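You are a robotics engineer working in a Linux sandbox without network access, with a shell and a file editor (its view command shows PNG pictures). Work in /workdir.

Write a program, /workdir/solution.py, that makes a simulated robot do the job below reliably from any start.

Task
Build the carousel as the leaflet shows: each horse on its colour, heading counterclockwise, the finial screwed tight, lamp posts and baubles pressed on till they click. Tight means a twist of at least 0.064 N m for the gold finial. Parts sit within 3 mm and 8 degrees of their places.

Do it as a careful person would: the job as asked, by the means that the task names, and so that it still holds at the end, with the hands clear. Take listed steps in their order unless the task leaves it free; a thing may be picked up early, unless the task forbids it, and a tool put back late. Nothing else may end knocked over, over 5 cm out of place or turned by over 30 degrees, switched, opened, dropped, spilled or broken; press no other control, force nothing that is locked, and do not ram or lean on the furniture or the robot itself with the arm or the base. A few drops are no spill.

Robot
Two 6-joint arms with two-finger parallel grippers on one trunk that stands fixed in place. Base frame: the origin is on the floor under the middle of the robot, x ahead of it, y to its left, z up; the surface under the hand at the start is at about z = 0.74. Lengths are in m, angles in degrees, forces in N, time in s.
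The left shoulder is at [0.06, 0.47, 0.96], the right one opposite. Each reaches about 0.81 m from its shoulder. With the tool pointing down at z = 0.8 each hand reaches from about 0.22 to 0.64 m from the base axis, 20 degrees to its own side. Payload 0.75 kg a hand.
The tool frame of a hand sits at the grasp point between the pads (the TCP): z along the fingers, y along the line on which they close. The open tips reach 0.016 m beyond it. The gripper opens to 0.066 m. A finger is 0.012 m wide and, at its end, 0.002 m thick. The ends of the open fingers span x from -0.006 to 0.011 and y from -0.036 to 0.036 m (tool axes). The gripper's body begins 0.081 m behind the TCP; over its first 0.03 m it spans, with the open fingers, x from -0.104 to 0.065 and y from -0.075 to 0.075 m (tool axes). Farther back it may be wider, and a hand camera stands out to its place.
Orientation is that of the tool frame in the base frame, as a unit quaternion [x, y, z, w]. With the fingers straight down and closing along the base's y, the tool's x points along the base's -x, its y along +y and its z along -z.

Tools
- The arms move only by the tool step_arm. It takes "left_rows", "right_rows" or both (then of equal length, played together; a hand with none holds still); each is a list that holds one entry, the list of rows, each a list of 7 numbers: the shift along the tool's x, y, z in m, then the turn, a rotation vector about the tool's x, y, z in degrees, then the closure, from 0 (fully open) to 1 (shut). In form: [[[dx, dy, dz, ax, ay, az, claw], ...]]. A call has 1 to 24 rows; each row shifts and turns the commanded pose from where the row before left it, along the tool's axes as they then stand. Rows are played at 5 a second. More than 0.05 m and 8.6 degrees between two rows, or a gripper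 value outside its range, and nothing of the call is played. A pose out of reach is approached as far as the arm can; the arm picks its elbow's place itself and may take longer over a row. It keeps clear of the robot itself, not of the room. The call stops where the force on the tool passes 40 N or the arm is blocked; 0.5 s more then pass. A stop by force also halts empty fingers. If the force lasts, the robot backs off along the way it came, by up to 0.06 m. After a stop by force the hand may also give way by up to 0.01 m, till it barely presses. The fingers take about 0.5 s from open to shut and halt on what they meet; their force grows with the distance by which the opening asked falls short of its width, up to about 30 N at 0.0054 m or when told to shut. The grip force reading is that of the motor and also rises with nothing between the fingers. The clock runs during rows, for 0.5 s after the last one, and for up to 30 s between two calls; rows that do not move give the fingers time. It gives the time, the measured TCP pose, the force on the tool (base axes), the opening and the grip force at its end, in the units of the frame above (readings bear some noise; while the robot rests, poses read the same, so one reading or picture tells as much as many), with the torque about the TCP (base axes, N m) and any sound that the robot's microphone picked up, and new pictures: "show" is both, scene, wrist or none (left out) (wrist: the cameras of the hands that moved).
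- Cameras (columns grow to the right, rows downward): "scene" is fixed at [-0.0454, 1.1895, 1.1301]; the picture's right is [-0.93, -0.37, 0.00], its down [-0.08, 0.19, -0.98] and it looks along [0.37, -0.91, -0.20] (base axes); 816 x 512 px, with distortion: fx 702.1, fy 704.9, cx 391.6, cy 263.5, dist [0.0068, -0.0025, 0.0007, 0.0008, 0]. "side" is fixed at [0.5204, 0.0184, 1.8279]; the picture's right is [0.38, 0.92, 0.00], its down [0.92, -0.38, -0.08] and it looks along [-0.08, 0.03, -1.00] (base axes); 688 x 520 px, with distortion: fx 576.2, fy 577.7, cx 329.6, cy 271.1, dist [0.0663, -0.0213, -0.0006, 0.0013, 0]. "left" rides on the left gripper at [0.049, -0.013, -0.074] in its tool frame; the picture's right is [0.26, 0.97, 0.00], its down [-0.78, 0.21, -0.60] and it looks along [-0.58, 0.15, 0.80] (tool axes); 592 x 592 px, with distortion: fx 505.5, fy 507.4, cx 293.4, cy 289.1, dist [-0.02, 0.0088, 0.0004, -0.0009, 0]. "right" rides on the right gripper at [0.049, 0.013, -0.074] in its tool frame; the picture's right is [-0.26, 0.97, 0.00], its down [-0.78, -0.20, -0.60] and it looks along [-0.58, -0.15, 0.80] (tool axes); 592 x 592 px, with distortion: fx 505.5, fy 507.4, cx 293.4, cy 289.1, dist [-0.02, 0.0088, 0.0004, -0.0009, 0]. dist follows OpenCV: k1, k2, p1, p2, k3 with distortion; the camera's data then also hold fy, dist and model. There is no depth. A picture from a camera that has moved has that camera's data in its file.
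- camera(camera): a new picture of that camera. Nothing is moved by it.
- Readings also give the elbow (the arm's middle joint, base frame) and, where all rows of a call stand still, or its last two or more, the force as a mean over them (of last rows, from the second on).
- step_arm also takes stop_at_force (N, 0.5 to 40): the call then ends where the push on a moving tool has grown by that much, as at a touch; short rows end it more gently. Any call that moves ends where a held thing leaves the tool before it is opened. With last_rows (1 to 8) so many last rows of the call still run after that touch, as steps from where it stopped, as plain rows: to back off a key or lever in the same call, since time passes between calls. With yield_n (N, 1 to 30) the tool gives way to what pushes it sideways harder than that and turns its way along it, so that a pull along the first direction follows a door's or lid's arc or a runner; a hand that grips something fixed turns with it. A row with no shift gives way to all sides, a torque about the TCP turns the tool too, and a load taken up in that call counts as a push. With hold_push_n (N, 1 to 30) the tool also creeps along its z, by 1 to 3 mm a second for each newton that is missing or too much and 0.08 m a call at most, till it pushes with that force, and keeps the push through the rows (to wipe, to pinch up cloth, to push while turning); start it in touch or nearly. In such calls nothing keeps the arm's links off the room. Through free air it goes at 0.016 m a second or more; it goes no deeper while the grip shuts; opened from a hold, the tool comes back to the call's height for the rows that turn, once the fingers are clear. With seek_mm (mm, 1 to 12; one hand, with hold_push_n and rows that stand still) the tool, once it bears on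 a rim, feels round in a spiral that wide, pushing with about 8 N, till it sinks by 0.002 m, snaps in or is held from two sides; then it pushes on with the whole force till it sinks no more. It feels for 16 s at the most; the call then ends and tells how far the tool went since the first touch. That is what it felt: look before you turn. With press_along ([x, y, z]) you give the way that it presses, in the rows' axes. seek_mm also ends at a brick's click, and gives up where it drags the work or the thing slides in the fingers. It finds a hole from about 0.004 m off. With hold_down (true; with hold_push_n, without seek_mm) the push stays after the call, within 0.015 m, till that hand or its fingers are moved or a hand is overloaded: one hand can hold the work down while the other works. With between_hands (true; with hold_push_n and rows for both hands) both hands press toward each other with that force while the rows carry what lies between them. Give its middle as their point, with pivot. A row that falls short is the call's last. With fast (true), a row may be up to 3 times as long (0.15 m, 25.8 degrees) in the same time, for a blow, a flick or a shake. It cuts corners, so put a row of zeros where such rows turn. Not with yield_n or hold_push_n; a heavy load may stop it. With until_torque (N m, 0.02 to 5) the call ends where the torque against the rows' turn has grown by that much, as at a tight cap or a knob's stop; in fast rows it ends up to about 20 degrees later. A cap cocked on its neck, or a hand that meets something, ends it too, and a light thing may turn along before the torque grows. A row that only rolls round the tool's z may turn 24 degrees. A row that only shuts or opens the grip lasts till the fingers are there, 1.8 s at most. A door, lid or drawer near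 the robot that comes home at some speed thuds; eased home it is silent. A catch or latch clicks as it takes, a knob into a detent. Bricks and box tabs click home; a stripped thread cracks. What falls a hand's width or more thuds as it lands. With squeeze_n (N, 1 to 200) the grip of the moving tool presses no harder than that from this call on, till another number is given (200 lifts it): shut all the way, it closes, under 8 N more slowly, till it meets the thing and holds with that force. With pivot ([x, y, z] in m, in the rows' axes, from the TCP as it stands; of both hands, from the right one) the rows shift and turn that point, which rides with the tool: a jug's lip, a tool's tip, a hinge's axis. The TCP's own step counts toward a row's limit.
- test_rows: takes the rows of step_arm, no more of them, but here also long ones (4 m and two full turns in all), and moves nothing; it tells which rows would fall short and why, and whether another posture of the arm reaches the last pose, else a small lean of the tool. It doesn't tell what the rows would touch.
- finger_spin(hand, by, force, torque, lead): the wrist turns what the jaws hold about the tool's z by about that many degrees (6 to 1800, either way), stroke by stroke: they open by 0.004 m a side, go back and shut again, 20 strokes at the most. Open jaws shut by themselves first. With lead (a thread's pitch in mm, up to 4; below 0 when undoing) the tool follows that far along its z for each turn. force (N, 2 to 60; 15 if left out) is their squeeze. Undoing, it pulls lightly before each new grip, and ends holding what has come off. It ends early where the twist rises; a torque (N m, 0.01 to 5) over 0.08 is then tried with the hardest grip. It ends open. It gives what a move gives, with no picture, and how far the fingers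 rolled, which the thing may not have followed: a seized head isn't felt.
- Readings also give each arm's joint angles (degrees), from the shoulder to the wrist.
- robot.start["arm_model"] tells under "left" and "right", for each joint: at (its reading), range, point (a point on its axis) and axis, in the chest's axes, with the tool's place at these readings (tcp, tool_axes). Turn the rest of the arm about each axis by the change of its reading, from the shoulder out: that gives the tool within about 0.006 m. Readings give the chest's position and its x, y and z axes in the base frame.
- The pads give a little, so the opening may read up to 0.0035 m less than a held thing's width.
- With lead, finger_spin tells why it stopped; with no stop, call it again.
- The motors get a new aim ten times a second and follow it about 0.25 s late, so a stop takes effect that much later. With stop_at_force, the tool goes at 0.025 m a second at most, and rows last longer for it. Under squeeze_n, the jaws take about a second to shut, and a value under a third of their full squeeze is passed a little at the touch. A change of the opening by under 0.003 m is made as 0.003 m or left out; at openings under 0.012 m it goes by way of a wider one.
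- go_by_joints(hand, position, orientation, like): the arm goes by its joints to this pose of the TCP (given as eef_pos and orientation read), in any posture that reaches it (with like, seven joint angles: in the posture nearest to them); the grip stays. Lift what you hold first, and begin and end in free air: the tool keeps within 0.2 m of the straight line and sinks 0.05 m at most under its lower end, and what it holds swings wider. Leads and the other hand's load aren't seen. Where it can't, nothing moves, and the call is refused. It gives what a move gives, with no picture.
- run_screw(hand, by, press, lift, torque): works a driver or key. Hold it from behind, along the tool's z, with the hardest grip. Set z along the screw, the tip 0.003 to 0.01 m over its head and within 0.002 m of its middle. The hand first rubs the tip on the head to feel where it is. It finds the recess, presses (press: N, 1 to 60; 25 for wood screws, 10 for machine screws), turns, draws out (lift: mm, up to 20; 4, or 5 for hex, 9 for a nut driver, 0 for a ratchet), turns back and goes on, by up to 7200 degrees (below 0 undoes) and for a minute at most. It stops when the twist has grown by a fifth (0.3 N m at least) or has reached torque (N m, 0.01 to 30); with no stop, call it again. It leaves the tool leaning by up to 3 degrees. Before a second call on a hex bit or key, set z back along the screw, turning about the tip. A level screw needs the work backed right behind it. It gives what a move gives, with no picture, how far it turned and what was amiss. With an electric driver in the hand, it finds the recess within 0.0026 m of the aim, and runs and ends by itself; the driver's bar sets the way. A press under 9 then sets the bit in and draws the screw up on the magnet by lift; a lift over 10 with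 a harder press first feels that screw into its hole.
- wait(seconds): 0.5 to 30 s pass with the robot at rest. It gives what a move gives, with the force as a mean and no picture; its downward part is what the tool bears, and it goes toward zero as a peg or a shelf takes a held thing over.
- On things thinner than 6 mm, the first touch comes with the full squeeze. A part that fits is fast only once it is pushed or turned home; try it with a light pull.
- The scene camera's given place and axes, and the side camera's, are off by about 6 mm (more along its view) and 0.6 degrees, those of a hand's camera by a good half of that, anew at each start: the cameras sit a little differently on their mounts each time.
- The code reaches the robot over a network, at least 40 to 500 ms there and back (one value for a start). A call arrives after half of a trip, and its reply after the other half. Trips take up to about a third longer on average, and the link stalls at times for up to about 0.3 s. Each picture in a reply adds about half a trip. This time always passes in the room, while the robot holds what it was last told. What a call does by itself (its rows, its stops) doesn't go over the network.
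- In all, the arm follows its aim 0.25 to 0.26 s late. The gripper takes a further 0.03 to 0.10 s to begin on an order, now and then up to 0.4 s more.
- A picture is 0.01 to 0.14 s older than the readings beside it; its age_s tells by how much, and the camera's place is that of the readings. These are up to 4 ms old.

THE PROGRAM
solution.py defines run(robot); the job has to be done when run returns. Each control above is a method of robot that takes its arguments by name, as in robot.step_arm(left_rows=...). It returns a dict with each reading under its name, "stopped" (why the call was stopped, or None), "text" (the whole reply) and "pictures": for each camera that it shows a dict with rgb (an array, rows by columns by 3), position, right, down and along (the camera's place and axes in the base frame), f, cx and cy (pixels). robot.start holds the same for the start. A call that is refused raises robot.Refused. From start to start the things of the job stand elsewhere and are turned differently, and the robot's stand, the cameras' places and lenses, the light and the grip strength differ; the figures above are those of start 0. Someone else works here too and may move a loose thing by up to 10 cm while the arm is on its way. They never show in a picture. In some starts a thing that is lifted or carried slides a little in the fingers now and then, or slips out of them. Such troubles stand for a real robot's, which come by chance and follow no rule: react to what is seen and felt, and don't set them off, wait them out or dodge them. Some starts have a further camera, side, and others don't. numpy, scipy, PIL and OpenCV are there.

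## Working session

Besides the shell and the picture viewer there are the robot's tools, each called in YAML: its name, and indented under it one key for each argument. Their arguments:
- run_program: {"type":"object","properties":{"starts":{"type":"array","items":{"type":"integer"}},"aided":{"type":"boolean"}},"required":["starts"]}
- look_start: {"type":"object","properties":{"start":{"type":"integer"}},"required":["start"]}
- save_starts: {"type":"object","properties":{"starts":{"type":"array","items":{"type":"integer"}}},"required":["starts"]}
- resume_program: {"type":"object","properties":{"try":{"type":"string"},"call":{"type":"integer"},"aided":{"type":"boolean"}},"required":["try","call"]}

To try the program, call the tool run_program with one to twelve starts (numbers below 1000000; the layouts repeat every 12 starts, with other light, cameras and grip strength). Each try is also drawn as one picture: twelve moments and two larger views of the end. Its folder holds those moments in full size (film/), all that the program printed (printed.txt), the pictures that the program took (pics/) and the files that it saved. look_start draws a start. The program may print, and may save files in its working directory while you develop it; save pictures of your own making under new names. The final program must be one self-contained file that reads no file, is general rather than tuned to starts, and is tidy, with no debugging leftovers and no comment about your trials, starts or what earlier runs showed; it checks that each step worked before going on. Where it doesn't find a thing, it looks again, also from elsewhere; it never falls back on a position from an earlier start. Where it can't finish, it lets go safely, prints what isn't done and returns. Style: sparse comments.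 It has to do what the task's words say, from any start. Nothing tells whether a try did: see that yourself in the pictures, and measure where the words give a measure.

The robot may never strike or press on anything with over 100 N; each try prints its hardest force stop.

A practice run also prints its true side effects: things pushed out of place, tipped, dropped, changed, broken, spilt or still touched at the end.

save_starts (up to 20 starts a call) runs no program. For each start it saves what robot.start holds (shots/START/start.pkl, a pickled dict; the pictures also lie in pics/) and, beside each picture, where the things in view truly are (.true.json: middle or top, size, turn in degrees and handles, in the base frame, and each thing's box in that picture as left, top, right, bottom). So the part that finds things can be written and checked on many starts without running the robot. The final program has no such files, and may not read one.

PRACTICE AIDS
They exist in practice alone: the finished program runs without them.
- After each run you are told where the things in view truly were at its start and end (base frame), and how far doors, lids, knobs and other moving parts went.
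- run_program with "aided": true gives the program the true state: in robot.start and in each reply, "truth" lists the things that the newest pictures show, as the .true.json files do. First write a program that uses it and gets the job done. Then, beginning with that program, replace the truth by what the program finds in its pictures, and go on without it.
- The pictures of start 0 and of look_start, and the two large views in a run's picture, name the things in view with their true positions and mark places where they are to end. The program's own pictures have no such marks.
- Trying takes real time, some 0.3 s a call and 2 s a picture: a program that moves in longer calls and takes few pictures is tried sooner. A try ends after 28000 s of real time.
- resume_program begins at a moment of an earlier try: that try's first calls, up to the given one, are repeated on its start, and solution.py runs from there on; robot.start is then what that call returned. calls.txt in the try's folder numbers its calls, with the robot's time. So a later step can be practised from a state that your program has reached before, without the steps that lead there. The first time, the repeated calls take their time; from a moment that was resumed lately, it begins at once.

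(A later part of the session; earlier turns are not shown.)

```bash
cd /workdir; cat src/64_grips.py src/70_bench.py
```

```text
# ---------------------------------------------------------------- grips

PAD_END, PAD_HALF = np.array([2.5, 0, 16]) * MM, 6 * MM
SLANTS = np.array([0, 15, 25, 33, 40, 47, 54, 62, 75, 90, 105, 120, 135, -15, -25, -33, -40, -47, -54, -62, -75, -90,
                   -105, -120, -135]) * DEG
SLANT_COSTS = np.where(np.abs(SLANTS) > 80 * DEG, np.inf, 0.5 * SLANTS ** 2)
SPIN_STEP = 7.5 * DEG
SPINS = turn(Z, np.arange(48) * SPIN_STEP)
FINGER_ROOM, RELEASE_ROOM, HOVER, LINE_UP = np.array([11, 5, 35, 12]) * MM
HOP_COST = 3.0


def holds(kind):
    """For each slant of the fingers against a part's axis, the part's pose in the hand that pinches it.

    At positive slants the camera is above the fingers when the part is upright."""
    sin, cos = np.abs(np.sin(SLANTS)), np.cos(SLANTS)
    beyond = 8 * MM * sin
    if kind not in HORSES:
        beyond = np.minimum(beyond, kind.width / 2 - 1 * MM - PAD_HALF * np.abs(cos))
    height = kind.grip_height - PAD_HALF * (1 - sin) * np.sign(cos)
    return shift(*PAD_END) @ turn(Y, np.pi - SLANTS) @ shift(np.sign(SLANTS) * beyond, 0, -height)


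def levelled(kind, pose):
    """A round part's pose, turned about its axis till its y axis is level."""
    return pose if kind.period else pose @ turn(Z, np.arctan2(-pose[2, 1], -pose[2, 0]))


def effort(arm, tools, terrain, opening, rise=HOVER / 2):
    """A cost for working at each of these tool poses, which are reached from above; infinite where it cannot be."""
    shape, tools = tools.shape[:-2], tools.reshape(-1, 4, 4)
    cost = np.where(tools[:, 2, 2] < 0.1, 0, np.inf)
    q = arm.joints(tools)
    cost += strain(q + arm.errors[:6]) + 0.3 * strain(arm.joints(raised(tools, rise), q) + arm.errors[:6])
    good = np.isfinite(cost)
    good[good] = terrain.clears(tools[good], opening)
    good[good] = terrain.spares(arm, q[good])
    cost[good] += 1.0 * ~terrain.clears(tools[good], opening, 3 * MM)
    return np.where(good, cost, np.inf).reshape(shape)


def alike(kind, costs):
    """The least of the costs of spins that give the same grip."""
    return costs.reshape(*costs.shape[:-1], -1, round(kind.period / SPIN_STEP) or 1).min(-2)


def symmetries(kind):
    return SPINS[::round(kind.period / SPIN_STEP) or 1]


def any_grip(part, arm, terrain):
    """The best grip of any attitude that does for moving a part: its cost, the tool's pose and the opening."""
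    azimuth, lean, spin = combos(range(0, 360, 10), range(0, 60, 5), range(0, 360, 10)) * DEG
    attitudes = turn(Z, azimuth) @ turn(Y, np.pi - lean) @ turn(Z, spin)
    attitudes = attitudes[np.abs(attitudes[:, 2, 1]) < 0.4]
    skews = np.arcsin(np.abs(attitudes[:, :3, 1] @ part.pose[:3, 2]))
    best = np.inf, None, None
    for height, width, least, greatest in part.kind.pinches:
        for most in (greatest,) if least else (8 * DEG, greatest):
            chosen = (skews >= least) & (skews <= most)
            opening = width + 8 * MM + 15 * MM * np.sin(most - least)
            for depth, penalty in ((10.5, 0), (13, 0.5)) if chosen.any() else ():
                tools = shift(*apply(part.pose, [(0, 0, height)])[0]) @ attitudes[chosen] @ shift(-PAD_END[0], 0, -depth * MM)
                costs = effort(arm, tools, terrain, opening) + penalty + 2 * np.minimum(skews[chosen], 0.6) + 3 * np.abs(
                    tools[:, 2, 1]) + 0.5 * tools[:, 2, 2] + 0.5
                if costs.min() < best[0]:
                    best = costs.min(), tools[costs.argmin()], opening
    return best


def efforts(kind, poses, arms, terrain, room, rise=HOVER / 2):
    """The effort for each arm, pose of a part, slant and spin."""
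    tools = poses[:, None, None] @ SPINS @ inv(holds(kind))[:, None]
    return np.array([effort(arm, tools, terrain, kind.width + room, rise) for arm in arms])


def best_grip(part, arms, terrain, ahead=0.0, onward=(0.5, 0.5)):
    """The cheapest grip on a part: its cost, the arm, the tool's pose and the opening.

    `ahead` holds the costs that follow each arm, slant and spin, `onward` those that follow each arm's odd grips."""
    kind, options = part.kind, []
    pose = levelled(kind, part.pose)
    tools = pose @ SPINS @ inv(holds(kind))[:, None]
    for room, penalty in ((FINGER_ROOM, 0), (7 * MM, 0.7)):
        costs = efforts(kind, pose[None], arms, terrain, room)[:, 0] + ahead + 6 * np.abs(tools[..., 2, 1]) + penalty
        side, slant, spin = np.unravel_index(costs.argmin(), costs.shape)
        options.append((costs.min(), arms[side], tools[slant, spin], kind.width + room))
    for arm, later in zip(arms, onward):
        if min(option[0] for option in options) > later + 1.5:
            cost, tool, opening = any_grip(part, arm, terrain)
            options.append((cost + later, arm, tool, opening))
    return min(options, key=lambda option: option[0])


def best_pose(arm, poses, terrain, room, extra=0.0, rise=HOVER / 2):
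    """Of these poses for the part in the hand and their equals, the cheapest: its cost, index and pose."""
    if not len(poses):
        return np.inf, None, None
    poses = poses[:, None] @ symmetries(arm.part.kind)
    costs = effort(arm, poses @ inv(arm.hold), terrain, arm.opening + room, rise) + np.reshape(extra, (-1, 1))
    index = np.unravel_index(costs.argmin(), costs.shape)
    return costs[index], index[0], poses[index]


def free_spots(radius, arms, terrain):
    """Places on free, level ground near either arm and between them."""
    heights = terrain.heights
    level = np.abs(heights - ground(FLOOR_PLAN)) + cv2.morphologyEx(heights, cv2.MORPH_GRADIENT, disc_mask(1)) < MM
    level[tuple(cells(TRAY_SOCKETS).T)] = False
    spare = CELL * cv2.distanceTransform(np.uint8(level & (heights < -0.02)), cv2.DIST_L2, 3) - radius
    fair = np.where(spare > 8 * MM, np.minimum(spare, 0.045), -9) - 0.03 * norm(FLOOR_PLAN - (-0.1, 0), axis=2)
    off = np.array([np.abs(norm(FLOOR_PLAN - arm.base[:2, 3], axis=2) - 0.48) for arm in arms])
    scores = [fair - 0.3 * remoteness for remoteness in (*off, off.max(0))]
    return [FLOOR_PLAN[np.unravel_index(score.argmax(), score.shape)] for score in scores if score.max() > -1]


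def resting_places(part, arms, terrain):
    """Poses in which a part can be put down: standing, and lying if it lies now."""
    kind, lying = part.kind, part.pose[2, 2] < 0.8
    attitudes = list(turn(Z, np.arange(0, kind.period or 1e-6, 30 * DEG)))
    if lying and kind is not CANOPY:
        spin = np.arctan2(part.pose[2, 1], -part.pose[2, 0])
        attitudes += list(turn(Z, np.arange(0, 360, 30) * DEG) @ turn(Y, kind.rests[1]) @ turn(Z, spin))
    spots = free_spots(kind.shape.radius if lying or kind is CANOPY else 20 * MM, arms, terrain)
    places = [shift(*spot) @ attitude @ shift(z=-kind.shape.middle[2]) for spot in spots for attitude in attitudes]
    return dropped(kind.shape, np.reshape(places, (-1, 4, 4)))


class Route:
    """The cheapest way to get a part to one of the goals, by putting it down and taking it anew where need be."""

    def __init__(self, part, goals, arms, terrain):
        kind = part.kind
        self.places = resting_places(part, arms, terrain)
        rests = alike(kind, efforts(kind, self.places, arms, terrain, FINGER_ROOM))
        ahead = alike(kind, efforts(kind, goals, arms, terrain, RELEASE_ROOM, kind.mouth + LINE_UP)).min(1)
        ahead = ahead + SLANT_COSTS[:, None]
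        wobbly = (self.places[:, 2, 2] > 0.9) * (kind is POST) * 2.0
        for _ in range(3):
            self.worth = (rests + ahead[:, None]).min((0, 2, 3), initial=np.inf) + HOP_COST + wobbly
            ahead = np.minimum(ahead, (rests + self.worth[:, None, None]).min(1, initial=np.inf))
        tilting = np.abs(self.places[:, 2, 2] - part.pose[2, 2])
        onward = (rests.min((2, 3)) + self.worth + 10 * tilting).min(1, initial=np.inf) + 1
        self.cost, self.arm, self.tool, self.opening = best_grip(
            part, arms, terrain, np.tile(ahead, len(SPINS) // ahead.shape[2]), onward)


def longest_stroke(arm, pose, hold, terrain):
    """The longest row of hand poses that turns the finial clockwise where it stands."""
    tools = np.tile(pose @ SPINS[::-1] @ inv(hold), (2, 1, 1))
    costs, q = effort(arm, tools, terrain, FINIAL.width + FINGER_ROOM), arm.joints(tools)
    best, first = slice(0, 0), 0
    for last in range(len(tools)):
        if costs[last] > 2.5:
            first = last + 1
        elif np.abs(q[last] - q[last - 1]).max() > 20 * DEG:
            first = last
        if best.stop - best.start < last + 1 - first <= 22:
            best = slice(first, last + 1)
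    return tools[best]


def remoteness(spots, arms, terrain):
    """For each of these spots on the ground, how far a small part has to be pushed from there till a hand gets at it."""
    lean, spin = combos((25, 35, 45, 55), (0, 180)) * DEG
    free = terrain.height(spots, 7.5 * MM) < spots[:, 2] + MM
    easy, distance = np.zeros(len(spots), bool), np.inf
    for arm in arms:
        outward = (spots - arm.base[:3, 3])[:, :2]
        tools = (shift(*spots.T) @ turn(Z, np.arctan2(*outward.T[::-1])))[free, None] @ shift(z=19 * MM) @ turn(
            Y, np.pi - lean) @ turn(Z, spin) @ shift(*-PAD_END / 3)
        easy[free] |= effort(arm, tools, terrain, 30 * MM).min(1) < 1.2
        distance = np.minimum(distance, norm(outward, axis=1))
    tree = cKDTree(spots[free])
    ways = np.ones(len(spots))
    if easy.any():
        ways[free] = dijkstra(tree.sparse_distance_matrix(tree, 9 * MM), indices=np.flatnonzero(easy[free]), min_only=True)
    return np.where(free, np.minimum(ways, 1) + 0.6 * distance, np.inf)


def pushes(part, rake, arms, terrain):
    """Pushes on a part with the foot of the shape `rake`: the rake's first poses, their shifts and their costs."""
    spots = part.middle[:2] + combos(*[np.arange(-27, 28) * 6 * MM] * 2).T
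    spots = np.c_[spots, ground(spots)]
    costs = remoteness(spots, arms, terrain)
    spots, costs = spots[np.isfinite(costs)], costs[np.isfinite(costs)]
    heading, yaw, aside, length = combos(range(0, 360, 10), range(0, 360, 90), (-15, -8, -4, 0, 4, 8, 15), (12, 22, 34))
    half_length, half_width = np.where(yaw % 180 == 0, [[8], [5]], [[5], [8]]) * MM
    lanes = shift(*part.middle[:2]) @ turn(Z, heading * DEG) @ shift(y=aside * MM)
    points = apply(part.pose, part.shape.points[:250])
    ahead, across, height = np.moveaxis(apply(inv(lanes), points), 2, 0)
    behind = np.where(np.abs(across) < half_width[:, None] + 3 * MM, ahead, 1).min(1) - half_length - 4 * MM
    starts = lanes @ shift(behind) @ turn(Z, yaw * DEG)
    starts = raised(starts, ground(starts[:, :3, 3]) + 4 * MM)
    met = (np.abs(across) < half_width[:, None] - MM) & (np.abs(height - starts[:, 2, 3:] - 5 * MM) < 4 * MM)
    good = met.sum(1) > 5
    shifts = lanes[:, :3, 0] * (length[:, None] + 4) * MM
    moves = lanes[:, :3, 0] * (length * (1 - np.abs(aside) / 22) * MM)[:, None]
    points = points[points[:, 2] > terrain.height(points, 3 * MM) - MM]
    for share in np.linspace(0, 1, 5):
        good[good] = terrain.headroom(shift(*share * shifts[good].T) @ starts[good], rake.points, 3 * MM) > MM
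        good[good] = terrain.headroom(shift(*(0.2 + share) * moves[good].T), points, 0) > -4 * MM
    ends = np.r_[part.middle[:2], ground(part.middle)] + moves[good]
    return starts[good], shifts[good], 200 * costs[cKDTree(spots).query(ends)[1]]

# ---------------------------------------------------------------- the bench as the robot knows it

WORK_AREA = (np.abs(SEARCH_AREA[..., :2] - (-0.06, 0)) < (0.27, 0.56)).all(2)
ON_DECK = norm(SEARCH_AREA[..., :2], axis=2) < DECK_RADIUS
SWEEPS = ([(0.13, 0.02), (0.1, 0.17), (0.1, 0.34), (-0.04, 0.42), (-0.19, 0.36), (-0.03, 0.22), (-0.19, 0.15), (-0.17, -0.02)],
          [(0.12, 0.09), (0.12, 0.26), (0.04, 0.46), (-0.13, 0.48), (-0.25, 0.3), (-0.11, 0.28), (-0.1, 0.1), (-0.26, 0.05)])
DECK_IN_PLACE = DECK, np.eye(4)


class Part:
    """One of the things to be fitted; its pose is the last one known."""

    def __init__(self, kind):
        self.kind, self.shape, self.pose, self.state = kind, kind.shape, None, MISSING

    @property
    def middle(self):
        return apply(self.pose, [self.shape.middle])[0]


class Bench:
    """Both arms, the parts and the fixed things around them."""

    def __init__(self, robot):
        self.robot = robot
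        self.arms = [Arm(robot, side) for side in ("left", "right")]
        self.parts = [Part(kind) for kind in SEARCH_ORDER for _ in range(4 if kind in (POST, BAUBLE) else 1)]
        self.clutter = np.zeros_like(WORK_AREA)
        self.scenery = np.float32(np.maximum(0.06, TABLE_Z + 1.9 * (FLOOR_PLAN[..., 0] - 0.15)))

    def those(self, state, *kinds):
        return [part for part in self.parts if part.state == state and (not kinds or part.kind in kinds)]

    def things(self, *without):
        """The (shape, pose) pairs of the deck and of the parts that lie about or are fitted."""
        return [DECK_IN_PLACE] + [(p.shape, p.pose) for p in self.those(LOOSE) + self.those(FITTED) if p not in without]

    def terrain(self, *without):
        return Terrain(self.scenery, self.things(*without))

    def other(self, arm):
        return self.arms[arm is self.arms[0]]

    def nearer(self, point):
        """The free arm, or the one that is nearer to this point."""
        return min(self.arms, key=lambda arm: (arm.part is not None, norm(arm.base[:2, 3] - point[:2])))

    def surroundings(self, arm):
        other = self.other(arm)
        return Terrain(self.scenery, self.things(), limbs(other) + burden(other))

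    def move(self, arm, q):
        """Takes an arm to a posture, round the parts and the other arm."""
        travel(arm, q, self.surroundings(arm))

    def park(self, arm):
        if np.abs(arm.q - PARKED).max() > 6 * DEG:
            self.move(arm, PARKED)

    def look_at(self, arm, target, distance, sight=DOWN, margin=0.03):
        """Takes a picture of a point, from as near to this line of sight as the arm can."""
        self.park(self.other(arm))
        q, sights, cost = viewpoints(arm, target, distance * np.array([0.85, 1, 1.15]), self.terrain(), margin)
        if not len(q):
            raise Trouble(f"the {arm.side} camera cannot be brought there")
        self.move(arm, q[np.argmin(cost + 8 * norm(sights - sight, axis=1) ** 2 + 0.2 * norm(q - arm.q, axis=1))])
        return arm.look()

    def find_deck(self, arm):
        for target in ((0, 0, 0), (0, 0.15, 0), (0, -0.15, 0), (-0.12, 0, 0), (-0.12, 0.25, 0), (-0.12, -0.25, 0)):
            view = self.look_at(arm, np.array(target), 0.34, margin=0.07)
            guess = spot_deck(view, 0.3, np.arange(0, 360, 10) * DEG)
            sighting = guess is not None and sight_deck(view, guess)
            if sighting:
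                arm.stand = inv(guess) @ arm.stand
                arm.calibrate(view.q, *sighting)
                return view
        raise Trouble("the carousel's deck is not to be seen")

    def calibrate(self, arm, count=10):
        """Looks at the deck from postures that differ as much as they can; gives the views."""
        views = [self.find_deck(arm)]
        terrain, visited = self.terrain(), [arm.q]
        while len(views) < count:
            if len(visited) > 2 * count:
                raise Trouble("the deck is not seen well enough")
            margin = 0.06 if len(views) < 4 else 0.025
            q, sights, cost = viewpoints(arm, np.zeros(3), (0.17, 0.22, 0.28, 0.34), terrain, margin)
            novelty = norm((q[:, None] - visited) * (3, 2, 1.5, 1, 1, 0.8), axis=2).min(1)
            visited.append(q[np.argmax(novelty - 0.3 * cost - 0.12 * norm(q - arm.q, axis=1) - 9 * (sights[:, 2] > -0.55))])
            self.move(arm, visited[-1])
            view = arm.look()
            guess = spot_deck(view, 0.07, np.arange(-8, 9, 4) * DEG)
            sighting = guess is not None and sight_deck(view, guess)
            if sighting:
                arm.calibrate(view.q, *sighting)
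                views.append(view)
        for view in views:
            arm.locate(view)
        return views

    def sweep(self, arm, spots):
        """Pictures of this arm's half of the bench."""
        return [self.look_at(arm, np.array([x, -arm.signs[0] * y, TRAY_Z]), 0.3) for x, y in spots]

    def bareness(self, views):
        for view in views:
            view.cover([DECK_IN_PLACE])
        return poll(SEARCH_AREA, views, [WOOD, GREY])

    def map_scenery(self, views):
        """Whatever wide thing hides the table, and is neither deck nor canopy, counts as a steep mound."""
        known = norm(SEARCH_AREA[..., :2], axis=2) < 0.105
        for canopy in self.those(LOOSE, CANOPY):
            known |= norm(SEARCH_AREA[..., :2] - canopy.pose[:2, 3], axis=2) < 0.09
        clutter = cv2.morphologyEx(np.uint8((self.bareness(views) < 0.4) & ~known), cv2.MORPH_OPEN, disc_mask(7))
        self.clutter = cv2.dilate(clutter, disc_mask(1)) > 0
        wide = cv2.resize(np.uint8(self.clutter), FLOOR_PLAN.shape[1::-1], interpolation=cv2.INTER_NEAREST)
        mound = 0.01 * wide + 2.2 * CELL * cv2.distanceTransform(wide, cv2.DIST_L2, 3)
        mound = np.minimum(mound, np.where(FLOOR_PLAN[..., 0] > TRAY_HIGH[0], 0.35, 0.11))
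        self.scenery = np.float32(np.maximum(ground(FLOOR_PLAN), TABLE_Z + mound))
        stamp(self.scenery, TRAY, np.eye(4))

    def seek(self, views, kinds=SEARCH_ORDER):
        """Looks in these views for the missing parts, first off the deck and then on it."""
        bare = self.bareness(views)
        busy = (cv2.dilate(np.uint8(bare < 0.5), disc_mask(2)) > 0) & ~self.clutter
        for on_deck, kind in itertools.product((False, True), kinds):
            missing, things = self.those(MISSING, kind), self.things()
            if missing:
                area = ON_DECK if on_deck else WORK_AREA & (bare < 0.3 if kind is CANOPY else busy)
                for view in views:
                    view.cover(things[on_deck:])
                found = search(kind, views, things, len(missing), area, 0.55 if on_deck else 0.35)
                for part, pose in zip(missing, found):
                    part.pose, part.state = pose, LOOSE

    def review(self, views):
        """Counts those loose parts as missing whose places these views show without them."""
        for part in self.those(LOOSE):
            near = [view for view in views if view.holds(view.project(apply(part.pose, part.shape.points[:20]))).all()]
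            for view in near:
                view.cover(self.things(part))
            near = [view for view in near if view.shows(view.project(apply(part.pose, part.shape.points[:40]))).mean() > 0.7]
            if near and likeness(part.shape, climb(part.shape, part.pose[None], near[:3])[0][:1], near[:3])[0] < 0.15:
                part.state = MISSING

    def survey(self):
        """Calibrates the arms and finds the parts and the things around them."""
        views = []
        for arm in self.arms:
            views += self.calibrate(arm) + self.sweep(arm, SWEEPS[0])
        self.map_bench(views)
        if self.those(MISSING):
            self.map_bench(views + [view for arm in self.arms for view in self.sweep(arm, SWEEPS[1])])

    def map_bench(self, views):
        self.seek(views, [CANOPY])
        self.map_scenery(views)
        self.seek(views)

    def find(self):
        """Looks for the missing parts: about where they were, then all over the bench."""
        views = []
        for part in self.those(MISSING):
            if part.state == MISSING and part.pose is not None:
                spot = np.r_[part.middle[:2], ground(part.middle)]
                near = [self.look_at(self.nearer(spot), spot, 0.27, unit(DOWN + (x, y, 0)))
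                        for x, y in ((-0.2, 0), (0.3, 0.6), (0.3, -0.6))]
                self.review(near)
                self.seek(near)
                views += near
        for spots in SWEEPS:
            if self.those(MISSING):
                views += [view for arm in self.arms for view in self.sweep(arm, spots)]
                self.review(views)
                self.seek(views)
```

```bash
cd /workdir; cat src/80_hands.py src/85_fitting.py
```

```text
# ---------------------------------------------------------------- picking up and putting down

RESTING_SPREAD, HELD_SPREAD = (6, 6, 1.5, 2, 2, 15), (3, 0.5, 3, 3, 10, 3)
PINCH = shift(PAD_END[0], 0, 10 * MM)


def best_fit(fits):
    return max(fits, key=lambda fit: fit[1])


def clamped(hold):
    """A part's pose in the hand once the pads have set its axis square to them or along them."""
    axis = hold[:3, 2]
    return PINCH @ twist(np.r_[0, 0, 0, between(axis, axis * ((0, 1, 0) if abs(axis[1]) > 0.9 else (1, 0, 1)))]) @ inv(PINCH) @ hold


class Hands(Bench):
    """Picks parts up, measures how they sit in the hand and puts them down."""

    def measure(self, part, pose, views, spread=(3, 3, 3, 5, 5, 5)):
        """Fits a part to close views, from about this pose; gives the pose and how good it is."""
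        kind, things = part.kind, self.things(part)
        if kind is LOWER or kind is UPPER and part.state != FITTED:
            pose = refine(kind, pose, views, things, anchored(kind, pose, spread), (10, 6, 4))[0]
            pose, spread = squared(kind, pose, views, things), (*spread[:5], 0.7)
        starts = pose @ turn(Z, np.array([0, -6, 6] if kind is CANOPY else [0]) * DEG)
        return best_fit(refine(kind, start, views, things, anchored(kind, start, spread), (10, 6, 4, 3, 2, 2))
                        for start in starts)

    def sight(self, part, views):
        """Sets a loose part's pose right by close views."""
        kind, things = part.kind, self.things(part)
        for view in views:
            view.cover(things)
        near = climb(part.shape, part.pose[None], views)[0][0]
        fits = [refine(kind, start, views, things, anchored(kind, start, RESTING_SPREAD), (12, 7, 4, 3, 2))
                for start in (part.pose, near, *look_alikes(kind, near))]
        pose, quality = best_fit([(fits[0][0], fits[0][1] + 0.04), *fits])
        if quality < 0.47:
            part.state = MISSING
            raise Trouble(f"the {kind.name} is not where it was")
        part.pose = facing(kind, part.pose, pose)

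    def examine(self, column):
        """Finds out how the square ends of a loose column are turned."""
        if socketed(column.pose):
            column.pose = shift(*column.pose[:3, 3])
            return
        arm, end = self.nearer(column.middle), column.pose[:3, 3]
        toward = unit(column.pose[:2, 2] + 0.3 * (end - arm.base[:3, 3])[:2])
        views = [self.look_at(arm, end, 0.18, unit(turn(Z, side * 40 * DEG)[:3, :2] @ toward + 0.6 * DOWN), 0.02)
                 for side in (-1, 1)]
        self.sight(column, views)
        column.pose = self.measure(column, column.pose, views, (2, 2, 1, 2, 2, 5))[0]

    def lookout(self, arm, tool):
        """A posture short of a grip from which the camera sees the part."""
        tools = raised(tool @ shift(z=-0.04), np.arange(0.01, 0.12, 0.01))
        q = arm.joints(tools, arm.joints(tool))
        free = self.terrain().passes(arm, q, 12 * MM) & (norm(arm.tool(q) - tools, axis=(1, 2)) < 0.02)
        if not free.any():
            raise Trouble("there is no room above the part")
        return q[free.argmax()]

    def grasp(self, arm, part, tool, opening):
        """Takes a part with this pose of the hand and lifts it; False if a close look shows that it lies otherwise."""
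        self.park(self.other(arm))
        arm.rest(2, FULL_OPENING)
        self.move(arm, self.lookout(arm, tool))
        known, middle = part.pose, shift(*part.shape.middle)
        self.sight(part, [arm.look()])
        if (norm(gap(known @ middle, part.pose @ middle).reshape(2, 3), axis=1) > (5 * MM, 10 * DEG)).any():
            return False
        tool = part.pose @ inv(known) @ tool
        above = max(arm.tool()[2, 3] - tool[2, 3], 0.02)
        arm.glide(raised(tool, above), raised(tool, 15 * MM), opening=opening)
        arm.poise(raised(tool, 5 * MM), PAD_END, 2 * MM, 2)
        arm.land(tool)
        hold, planned = inv(arm.tool()) @ part.pose, inv(tool) @ part.pose
        arm.rest(5, 0)
        arm.part, arm.hold, part.state = part, clamped(shift(y=(planned - hold)[1, 3]) @ hold), HELD
        arm.lift(above)
        self.feel_hold(arm)
        return True

    def refit_hold(self, arm, views, fit):
        """Measures how the part sits in the hand, even if it has slid or swung there; gives how good that is."""
        fits = [fit(arm.held())]
        if fits[0][1] < 0.6:
            x, z, swing = RANDOM.normal(0, (5 * MM, 5 * MM, 25 * DEG), (1500, 3)).T
            poses = arm.tool() @ PINCH @ shift(x, 0, z) @ turn(Y, swing) @ inv(PINCH) @ arm.hold
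            fits += [fit(pose) for pose in poses[np.argsort(-likeness(arm.part.shape, poses, views))[:3]]]
        pose, quality = best_fit([(fits[0][0], fits[0][1] + 0.03), *fits])
        if quality < 0.35:
            raise Trouble(f"the {arm.part.kind.name} does not sit well in the hand")
        arm.hold = inv(arm.tool()) @ pose

    def feel_hold(self, arm):
        """Measures the hold with the hand's own camera."""
        view, kind = arm.look(), arm.part.kind
        view.cover([])
        self.refit_hold(arm, [view], lambda start: refine(
            kind, start, [view], [], anchored(kind, start, HELD_SPREAD, arm.tool() @ PINCH), (16, 10, 6, 4, 3)))

    def hover(self, arm, tool):
        """Brings a hand over this pose, as high as suits the arm."""
        self.park(self.other(arm))
        heights = np.linspace(HOVER, LINE_UP, 5)
        q = arm.joints(raised(tool, heights), arm.joints(tool))
        self.move(arm, q[np.argmin(np.minimum(strain(q + arm.errors[:6]), 9) - 40 * heights)])

    def let_go(self, arm, pose, state):
        arm.slacken()
        width, terrain = max(arm.opening + MM, arm.part.kind.width), self.terrain()
        rooms = [room for room in (16 * MM, FINGER_ROOM) if terrain.clears(raised(arm.tool(), 4 * MM)[None], width + room)]
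        arm.release(pose, state)
        arm.rest(3, width + max(rooms + [RELEASE_ROOM]))
        arm.lift(HOVER, pace=0.01)

    def put_down(self, arm, pose, state=LOOSE):
        tool = pose @ inv(arm.hold)
        self.hover(arm, tool)
        arm.poise(raised(tool, 7 * MM), PAD_END, 2 * MM, 2)
        arm.land(raised(tool, -3.5 * MM))
        self.let_go(arm, pose, state)

    def set_aside(self, arm):
        """Puts the part in this hand down in the open: at rest if that can be done, or else to be looked for."""
        part, terrain = arm.part, self.terrain()
        part.pose = arm.held()
        places = resting_places(part, self.arms, terrain)
        cost, _, place = best_pose(arm, places, terrain, FINGER_ROOM, 2.0 * (part.kind is POST) * places[:, 2, 2])
        if np.isfinite(cost):
            return self.put_down(arm, place)
        attitudes = turn(Z, np.arange(0, 360, 30) * DEG)[:, None] @ [part.pose, turn(Y, np.pi) @ arm.hold]
        attitudes[..., :3, 3] = 0
        places = [shift(*spot) @ attitudes for spot in free_spots(part.shape.radius, self.arms, terrain)]
        places = dropped(part.shape, np.reshape(places, (-1, 4, 4)) @ shift(*-part.shape.middle))
        places = raised(places, np.array([[0], [5], [10]]) * MM).reshape(-1, 4, 4)
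        cost, _, place = best_pose(arm, places, terrain, FINGER_ROOM, 300 * apply(places, [part.shape.middle])[:, 0, 2])
        if not np.isfinite(cost):
            raise Trouble(f"there is no place to put the {part.kind.name} down")
        self.put_down(arm, place, MISSING)
        self.find()

    def fetch(self, part, goals):
        """Ends with the part in a hand that can bring it to one of the goals; gives that arm."""
        for _ in range(7):
            terrain = self.terrain(part)
            route = Route(part, goals, self.arms, terrain)
            if part.state != LOOSE or not np.isfinite(route.cost):
                raise Trouble(f"no hand can bring the {part.kind.name} to its place")
            if self.grasp(route.arm, part, route.tool, route.opening):
                direct = best_pose(route.arm, goals, terrain, RELEASE_ROOM, rise=part.kind.mouth + LINE_UP)[0]
                onward, _, place = best_pose(route.arm, route.places, terrain, FINGER_ROOM, route.worth)
                if np.isfinite(direct) and direct < onward + 1:
                    return route.arm
                if np.isfinite(onward):
                    self.put_down(route.arm, place)
                else:
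                    self.set_aside(route.arm)
        raise Trouble(f"the {part.kind.name} does not come into a useful grip")

# ---------------------------------------------------------------- fitting parts

AIM_SPOTS = combos(*[np.arange(-2, 2.01, 0.1) * MM] * 2).T
THUMB_GAP, FINIAL_SQUEEZE, FINIAL_TORQUE, THREAD = 5 * MM, 14, 0.08, 6 * MM


def bell(offsets, spread):
    return np.exp(-0.5 * (offsets ** 2).sum(-1) / spread ** 2)


class Seat:
    """The place of a part on the deck, or on the part that carries it."""

    def __init__(self, offset, carrier=None):
        self.offset, self.carrier = offset, carrier

    @property
    def base(self):
        return (self.carrier.shape, self.carrier.pose) if self.carrier else DECK_IN_PLACE

    @property
    def pose(self):
        return self.base[1] @ self.offset


class Fitter(Hands):
    """Sets parts into their seats with one hand while the other hand's camera watches."""

    def watch_posts(self, watcher, points):
        """Postures from which the free arm's camera sees these points, their costs and the costs of pairing them."""
        blockers, middle = self.things() + limbs(self.other(watcher)), points.mean(0)
        q, sights, cost = viewpoints(watcher, middle, (0.15, 0.18, 0.22, 0.27), self.surroundings(watcher), 22 * MM)
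        if not len(q):
            raise NoWay(f"the {watcher.side} camera cannot be brought there")
        eyes = (watcher.tool(q) @ watcher.mount)[:, :3, 3]
        hidden = np.mean([cast(p, unit(eyes - p), blockers)[0] < norm(eyes - p, axis=1) for p in points], 0)
        cost = 0.3 * cost + 8 * hidden + 10 * norm(eyes - middle, axis=1) + 8 * (sights[:, 2] + 0.5) ** 2
        level = unit(sights[:, :2])
        return q, cost, 4 * (level @ level.T) ** 2 + 0.1 * norm(q - q[:, None], axis=2)

    def witness(self, watcher):
        view = watcher.look()
        view.screens += limbs(self.other(watcher))[:3]
        view.cover([])
        return view

    def register(self, views, seat):
        """Sets the poses of these views right by the thing that bears the seat."""
        if seat.carrier and seat.carrier.kind is CANOPY:
            seat.carrier.pose = self.measure(seat.carrier, seat.carrier.pose, views, (1, 1, 0.3, 1, 1, 5))[0]
        shape, pose = seat.base
        others = [thing for thing in self.things() if thing[0] is not shape] + sum(map(burden, self.arms), [])
        stiffness = np.diag(np.repeat([1 / (1.5 * MM), 1 / (0.5 * DEG)], 3) ** 2)
        for view in views:
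            seen, view.met, _, _ = fit_shape(shape, pose, [view], lambda p: (stiffness, gap(p, pose)), others, (10, 6, 4, 3, 2, 2))
            view.pose = pose @ inv(seen) @ view.pose
            view.screens = [(screen, pose @ inv(seen) @ place) for screen, place in view.screens]
        return views

    def watch(self, watcher, points, seat):
        """Two views of these points from different sides."""
        q, cost, pairing = self.watch_posts(watcher, points)
        views, first = [], None
        for _ in range(5):
            partner = pairing[first] if views else (cost + pairing).min(1) + 1e-3 * norm(q - watcher.q, axis=1)
            post = np.argmin(cost + partner)
            try:
                self.move(watcher, q[post])
            except NoWay:
                cost = cost + 9 * (norm((q - q[post]) * JOINT_WEIGHTS, axis=1) < 20 * DEG)
                continue
            views, first = views + [self.witness(watcher)], post
            if len(views) == 2:
                return self.register(views, seat)
        raise NoWay(f"the {watcher.side} camera cannot be brought there")

    def approach(self, arm, seat):
        kind = arm.part.kind
        cost, _, goal = best_pose(arm, seat.pose[None], self.terrain(), 2 * MM, rise=kind.mouth + LINE_UP)
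        if not np.isfinite(cost):
            raise Trouble(f"the {kind.name} cannot be brought to its place in this grip")
        self.hover(arm, raised(goal, kind.mouth) @ inv(arm.hold))

    def line_up(self, arm, seat):
        """Holds the part just over its seat and has the other hand measure how it sits; gives its goal."""
        part, mouth = arm.part, arm.part.kind.mouth
        arm.glide(raised(facing(part.kind, arm.held(), seat.pose), mouth + LINE_UP) @ inv(arm.hold))
        views = self.watch(self.other(arm), apply(seat.pose, [(0, 0, mouth + z * MM) for z in (0, 12, 24)]), seat)
        self.refit_hold(arm, views, lambda start: self.measure(part, start, views))
        return facing(part.kind, arm.held(), seat.pose)

    def peck(self, arm, goal, tries=6):
        """Sets the part lightly on the likeliest spots, one after the other, till it sinks in."""
        mouth, foot = raised(goal, arm.part.kind.mouth), arm.hold[:3, 3]
        bite = min(2.2 * MM, 0.6 * arm.part.kind.mouth)
        arm.poise(raised(mouth, 4 * MM) @ inv(arm.hold), foot, 0.8 * MM, 3)
        odds, drift = bell(AIM_SPOTS, 0.5 * MM), np.zeros(2)
        for _ in range(tries):
            spot = AIM_SPOTS[cv2.GaussianBlur(odds.reshape(41, 41), (0, 0), 3).argmax()]
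            arm.land(shift(*spot - drift, -2.8 * MM) @ mouth @ inv(arm.hold))
            offset = (arm.held() - mouth)[:3, 3]
            if -bite - 0.2 * MM < offset[2] < -0.6 * MM:
                arm.play([arm.aim + arm.give(1.5 * DOWN, foot)] * 2)
            if (arm.held() - mouth)[2, 3] < -bite:
                return True
            drift += 0.4 * (offset[:2] - spot)
            odds *= 1 - 0.9 * bell(AIM_SPOTS - offset[:2], 0.33 * MM)
        return False

    def enter(self, arm, seat):
        """Gets the part's foot through the mouth of its seat; gives the pose that the arm is to take it to."""
        kind = arm.part.kind
        self.approach(arm, seat)
        for _ in range(6):
            goal = self.line_up(arm, seat)
            if norm(gap(arm.held(), goal)[3:]) > 7 * DEG:
                arm.lift(LINE_UP)
                self.approach(arm, seat)
            elif self.peck(arm, goal):
                views, held = self.register([self.witness(self.other(arm))], seat), arm.held()
                pose, quality = refine(kind, held, views, self.things(), anchored(kind, held, (1, 1, 3, 4, 4, 1)))
                if quality > 0.3 and (pose - seat.pose)[2, 3] < max(kind.mouth - 1.2 * MM, 1.2 * MM):
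                    return shift(*(held - goal)[:2, 3]) @ goal
        raise Trouble(f"the {kind.name} does not go in")

    def sink(self, arm, goal):
        """Slides a part down into its seat."""
        for height in np.arange(0, arm.part.kind.mouth, 12 * MM)[::-1]:
            arm.glide(raised(goal, height) @ inv(arm.hold), pace=4 * MM)
            if (arm.held() - goal)[2, 3] > height + 12 * MM:
                break
        arm.play([arm.aim + arm.give(2 * DOWN, arm.hold[:3, 3])] * 2)
        if (arm.held() - goal)[2, 3] > 6 * MM:
            raise Trouble(f"the {arm.part.kind.name} sticks")

    def clicks(self):
        return sum("snap" in sound for arm in self.arms for sound in arm.sounds)

    def press(self, arm, point, floor, clicks):
        """Presses harder and harder with a point of the tool, till there is one more click or it sinks to the floor."""
        aim = arm.aim
        for force in range(6, 40, 3):
            if self.clicks() > clicks or apply(arm.tool(), [point])[0, 2] < floor:
                break
            arm.play([aim + arm.give(force * DOWN, point)] * 2)

    def thumb(self, part):
        """Presses a part home with the fingertips on its top."""
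        top, clicks = raised(part.pose, 2 * part.shape.middle[2] - MM), self.clicks()
        corners = shift(*PAD_END) @ shift(-5 * MM * np.clip(SLANTS / (15 * DEG), -1, 1))
        tools = top @ SPINS @ inv(corners @ turn(Y, np.pi - SLANTS))[:, None]
        costs = np.array([effort(arm, tools, self.terrain(part), THUMB_GAP) for arm in self.arms]) + 3 * SLANT_COSTS[:, None]
        if not np.isfinite(costs.min()):
            raise Trouble(f"no hand gets at the top of the {part.kind.name}")
        side, slant, spin = np.unravel_index(costs.argmin(), costs.shape)
        arm, tool, point = self.arms[side], tools[slant, spin], corners[slant, :3, 3]
        self.hover(arm, tool)
        arm.rest(4, THUMB_GAP)
        arm.poise(raised(tool, 6 * MM), point, 0.8 * MM)
        arm.land(raised(tool, -2 * MM))
        self.press(arm, point, top[2, 3] - 9 * MM, clicks)
        arm.slacken()
        arm.lift(HOVER)

    def inspect(self, part, seat):
        """Measures a part that has been let go; gives how far it is from its seat, as a nudge."""
        watcher = min(self.arms, key=lambda arm: -norm(arm.tool()[:2, 3] - part.pose[:2, 3]))
        views = self.watch(watcher, apply(part.pose, part.shape.points[:5]), seat)
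        part.pose, quality = self.measure(part, part.pose, views, (1.5, 1.5, 2, 4, 4, 5))
        if quality < 0.35:
            part.state = MISSING
            raise Trouble(f"the {part.kind.name} is not in its place")
        middle = shift(*part.shape.middle)
        return gap(facing(part.kind, part.pose, seat.pose) @ middle, part.pose @ middle)

    def screw(self, finial, seat):
        """Turns the finial down, stroke by stroke, till two strokes in a row end at the torque."""
        terrain, opening = self.terrain(finial), FINIAL.width + FINGER_ROOM
        home = raised(upright(seat.pose), -THREAD)
        arm, tools = max(((arm, longest_stroke(arm, raised(home, 2 * MM), hold, terrain))
                          for hold in holds(FINIAL)[::-1] for arm in self.arms), key=lambda stroke: len(stroke[1]))
        if len(tools) < 5:
            raise Trouble("no hand can turn the finial")
        stops, idle, stopped = 0, 0.0, True
        for _ in range(int(12 * len(SPINS) / len(tools))):
            if stopped:
                start = raised(tools[0], finial.pose[2, 3] - home[2, 3])
                arm.rest(2, opening)
                self.hover(arm, start)
                arm.poise(raised(start, 8 * MM), PAD_END, 1.5 * MM, 3)
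                arm.land(start)
            pose, quality = self.measure(finial, finial.pose, [self.witness(arm)], (1.5, 1.5, 2, 2, 2, 2))
            if quality < 0.35:
                raise Trouble("the finial is not to be seen")
            left = np.clip(pose[2, 3] - home[2, 3], 0, THREAD)
            finial.pose, stroke = raised(home, left), raised(tools, left - MM)
            stopped = self.twist_once(arm, stroke, FINIAL_SQUEEZE + 4 * min(idle // (3 * np.pi), 2))
            arm.rest(2, opening, squeeze_n=200)
            if stopped:
                arm.lift(HOVER)
            else:
                arm.glide(*raised(stroke[::-1], MM))
            stops = (stops + 1) * stopped
            idle += (left < 1.5 * MM) * len(tools) * SPIN_STEP
            if stops >= 2 and left < 2 * MM:
                return
        raise Trouble("the finial does not get tight")

    def twist_once(self, arm, stroke, squeeze):
        """Grips the finial and turns it; True if the stroke ended at the torque."""
        arm.rest(4, 0, squeeze_n=squeeze)
        if abs(arm.opening - 23 * MM) > 2.4 * MM:
            arm.rest(2, FINIAL.width + FINGER_ROOM, squeeze_n=200)
            raise Trouble("the fingers have missed the finial")
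        arm.glide(*stroke[1:], until_torque=FINIAL_TORQUE)
        return bool(arm.reply["stopped"])
```

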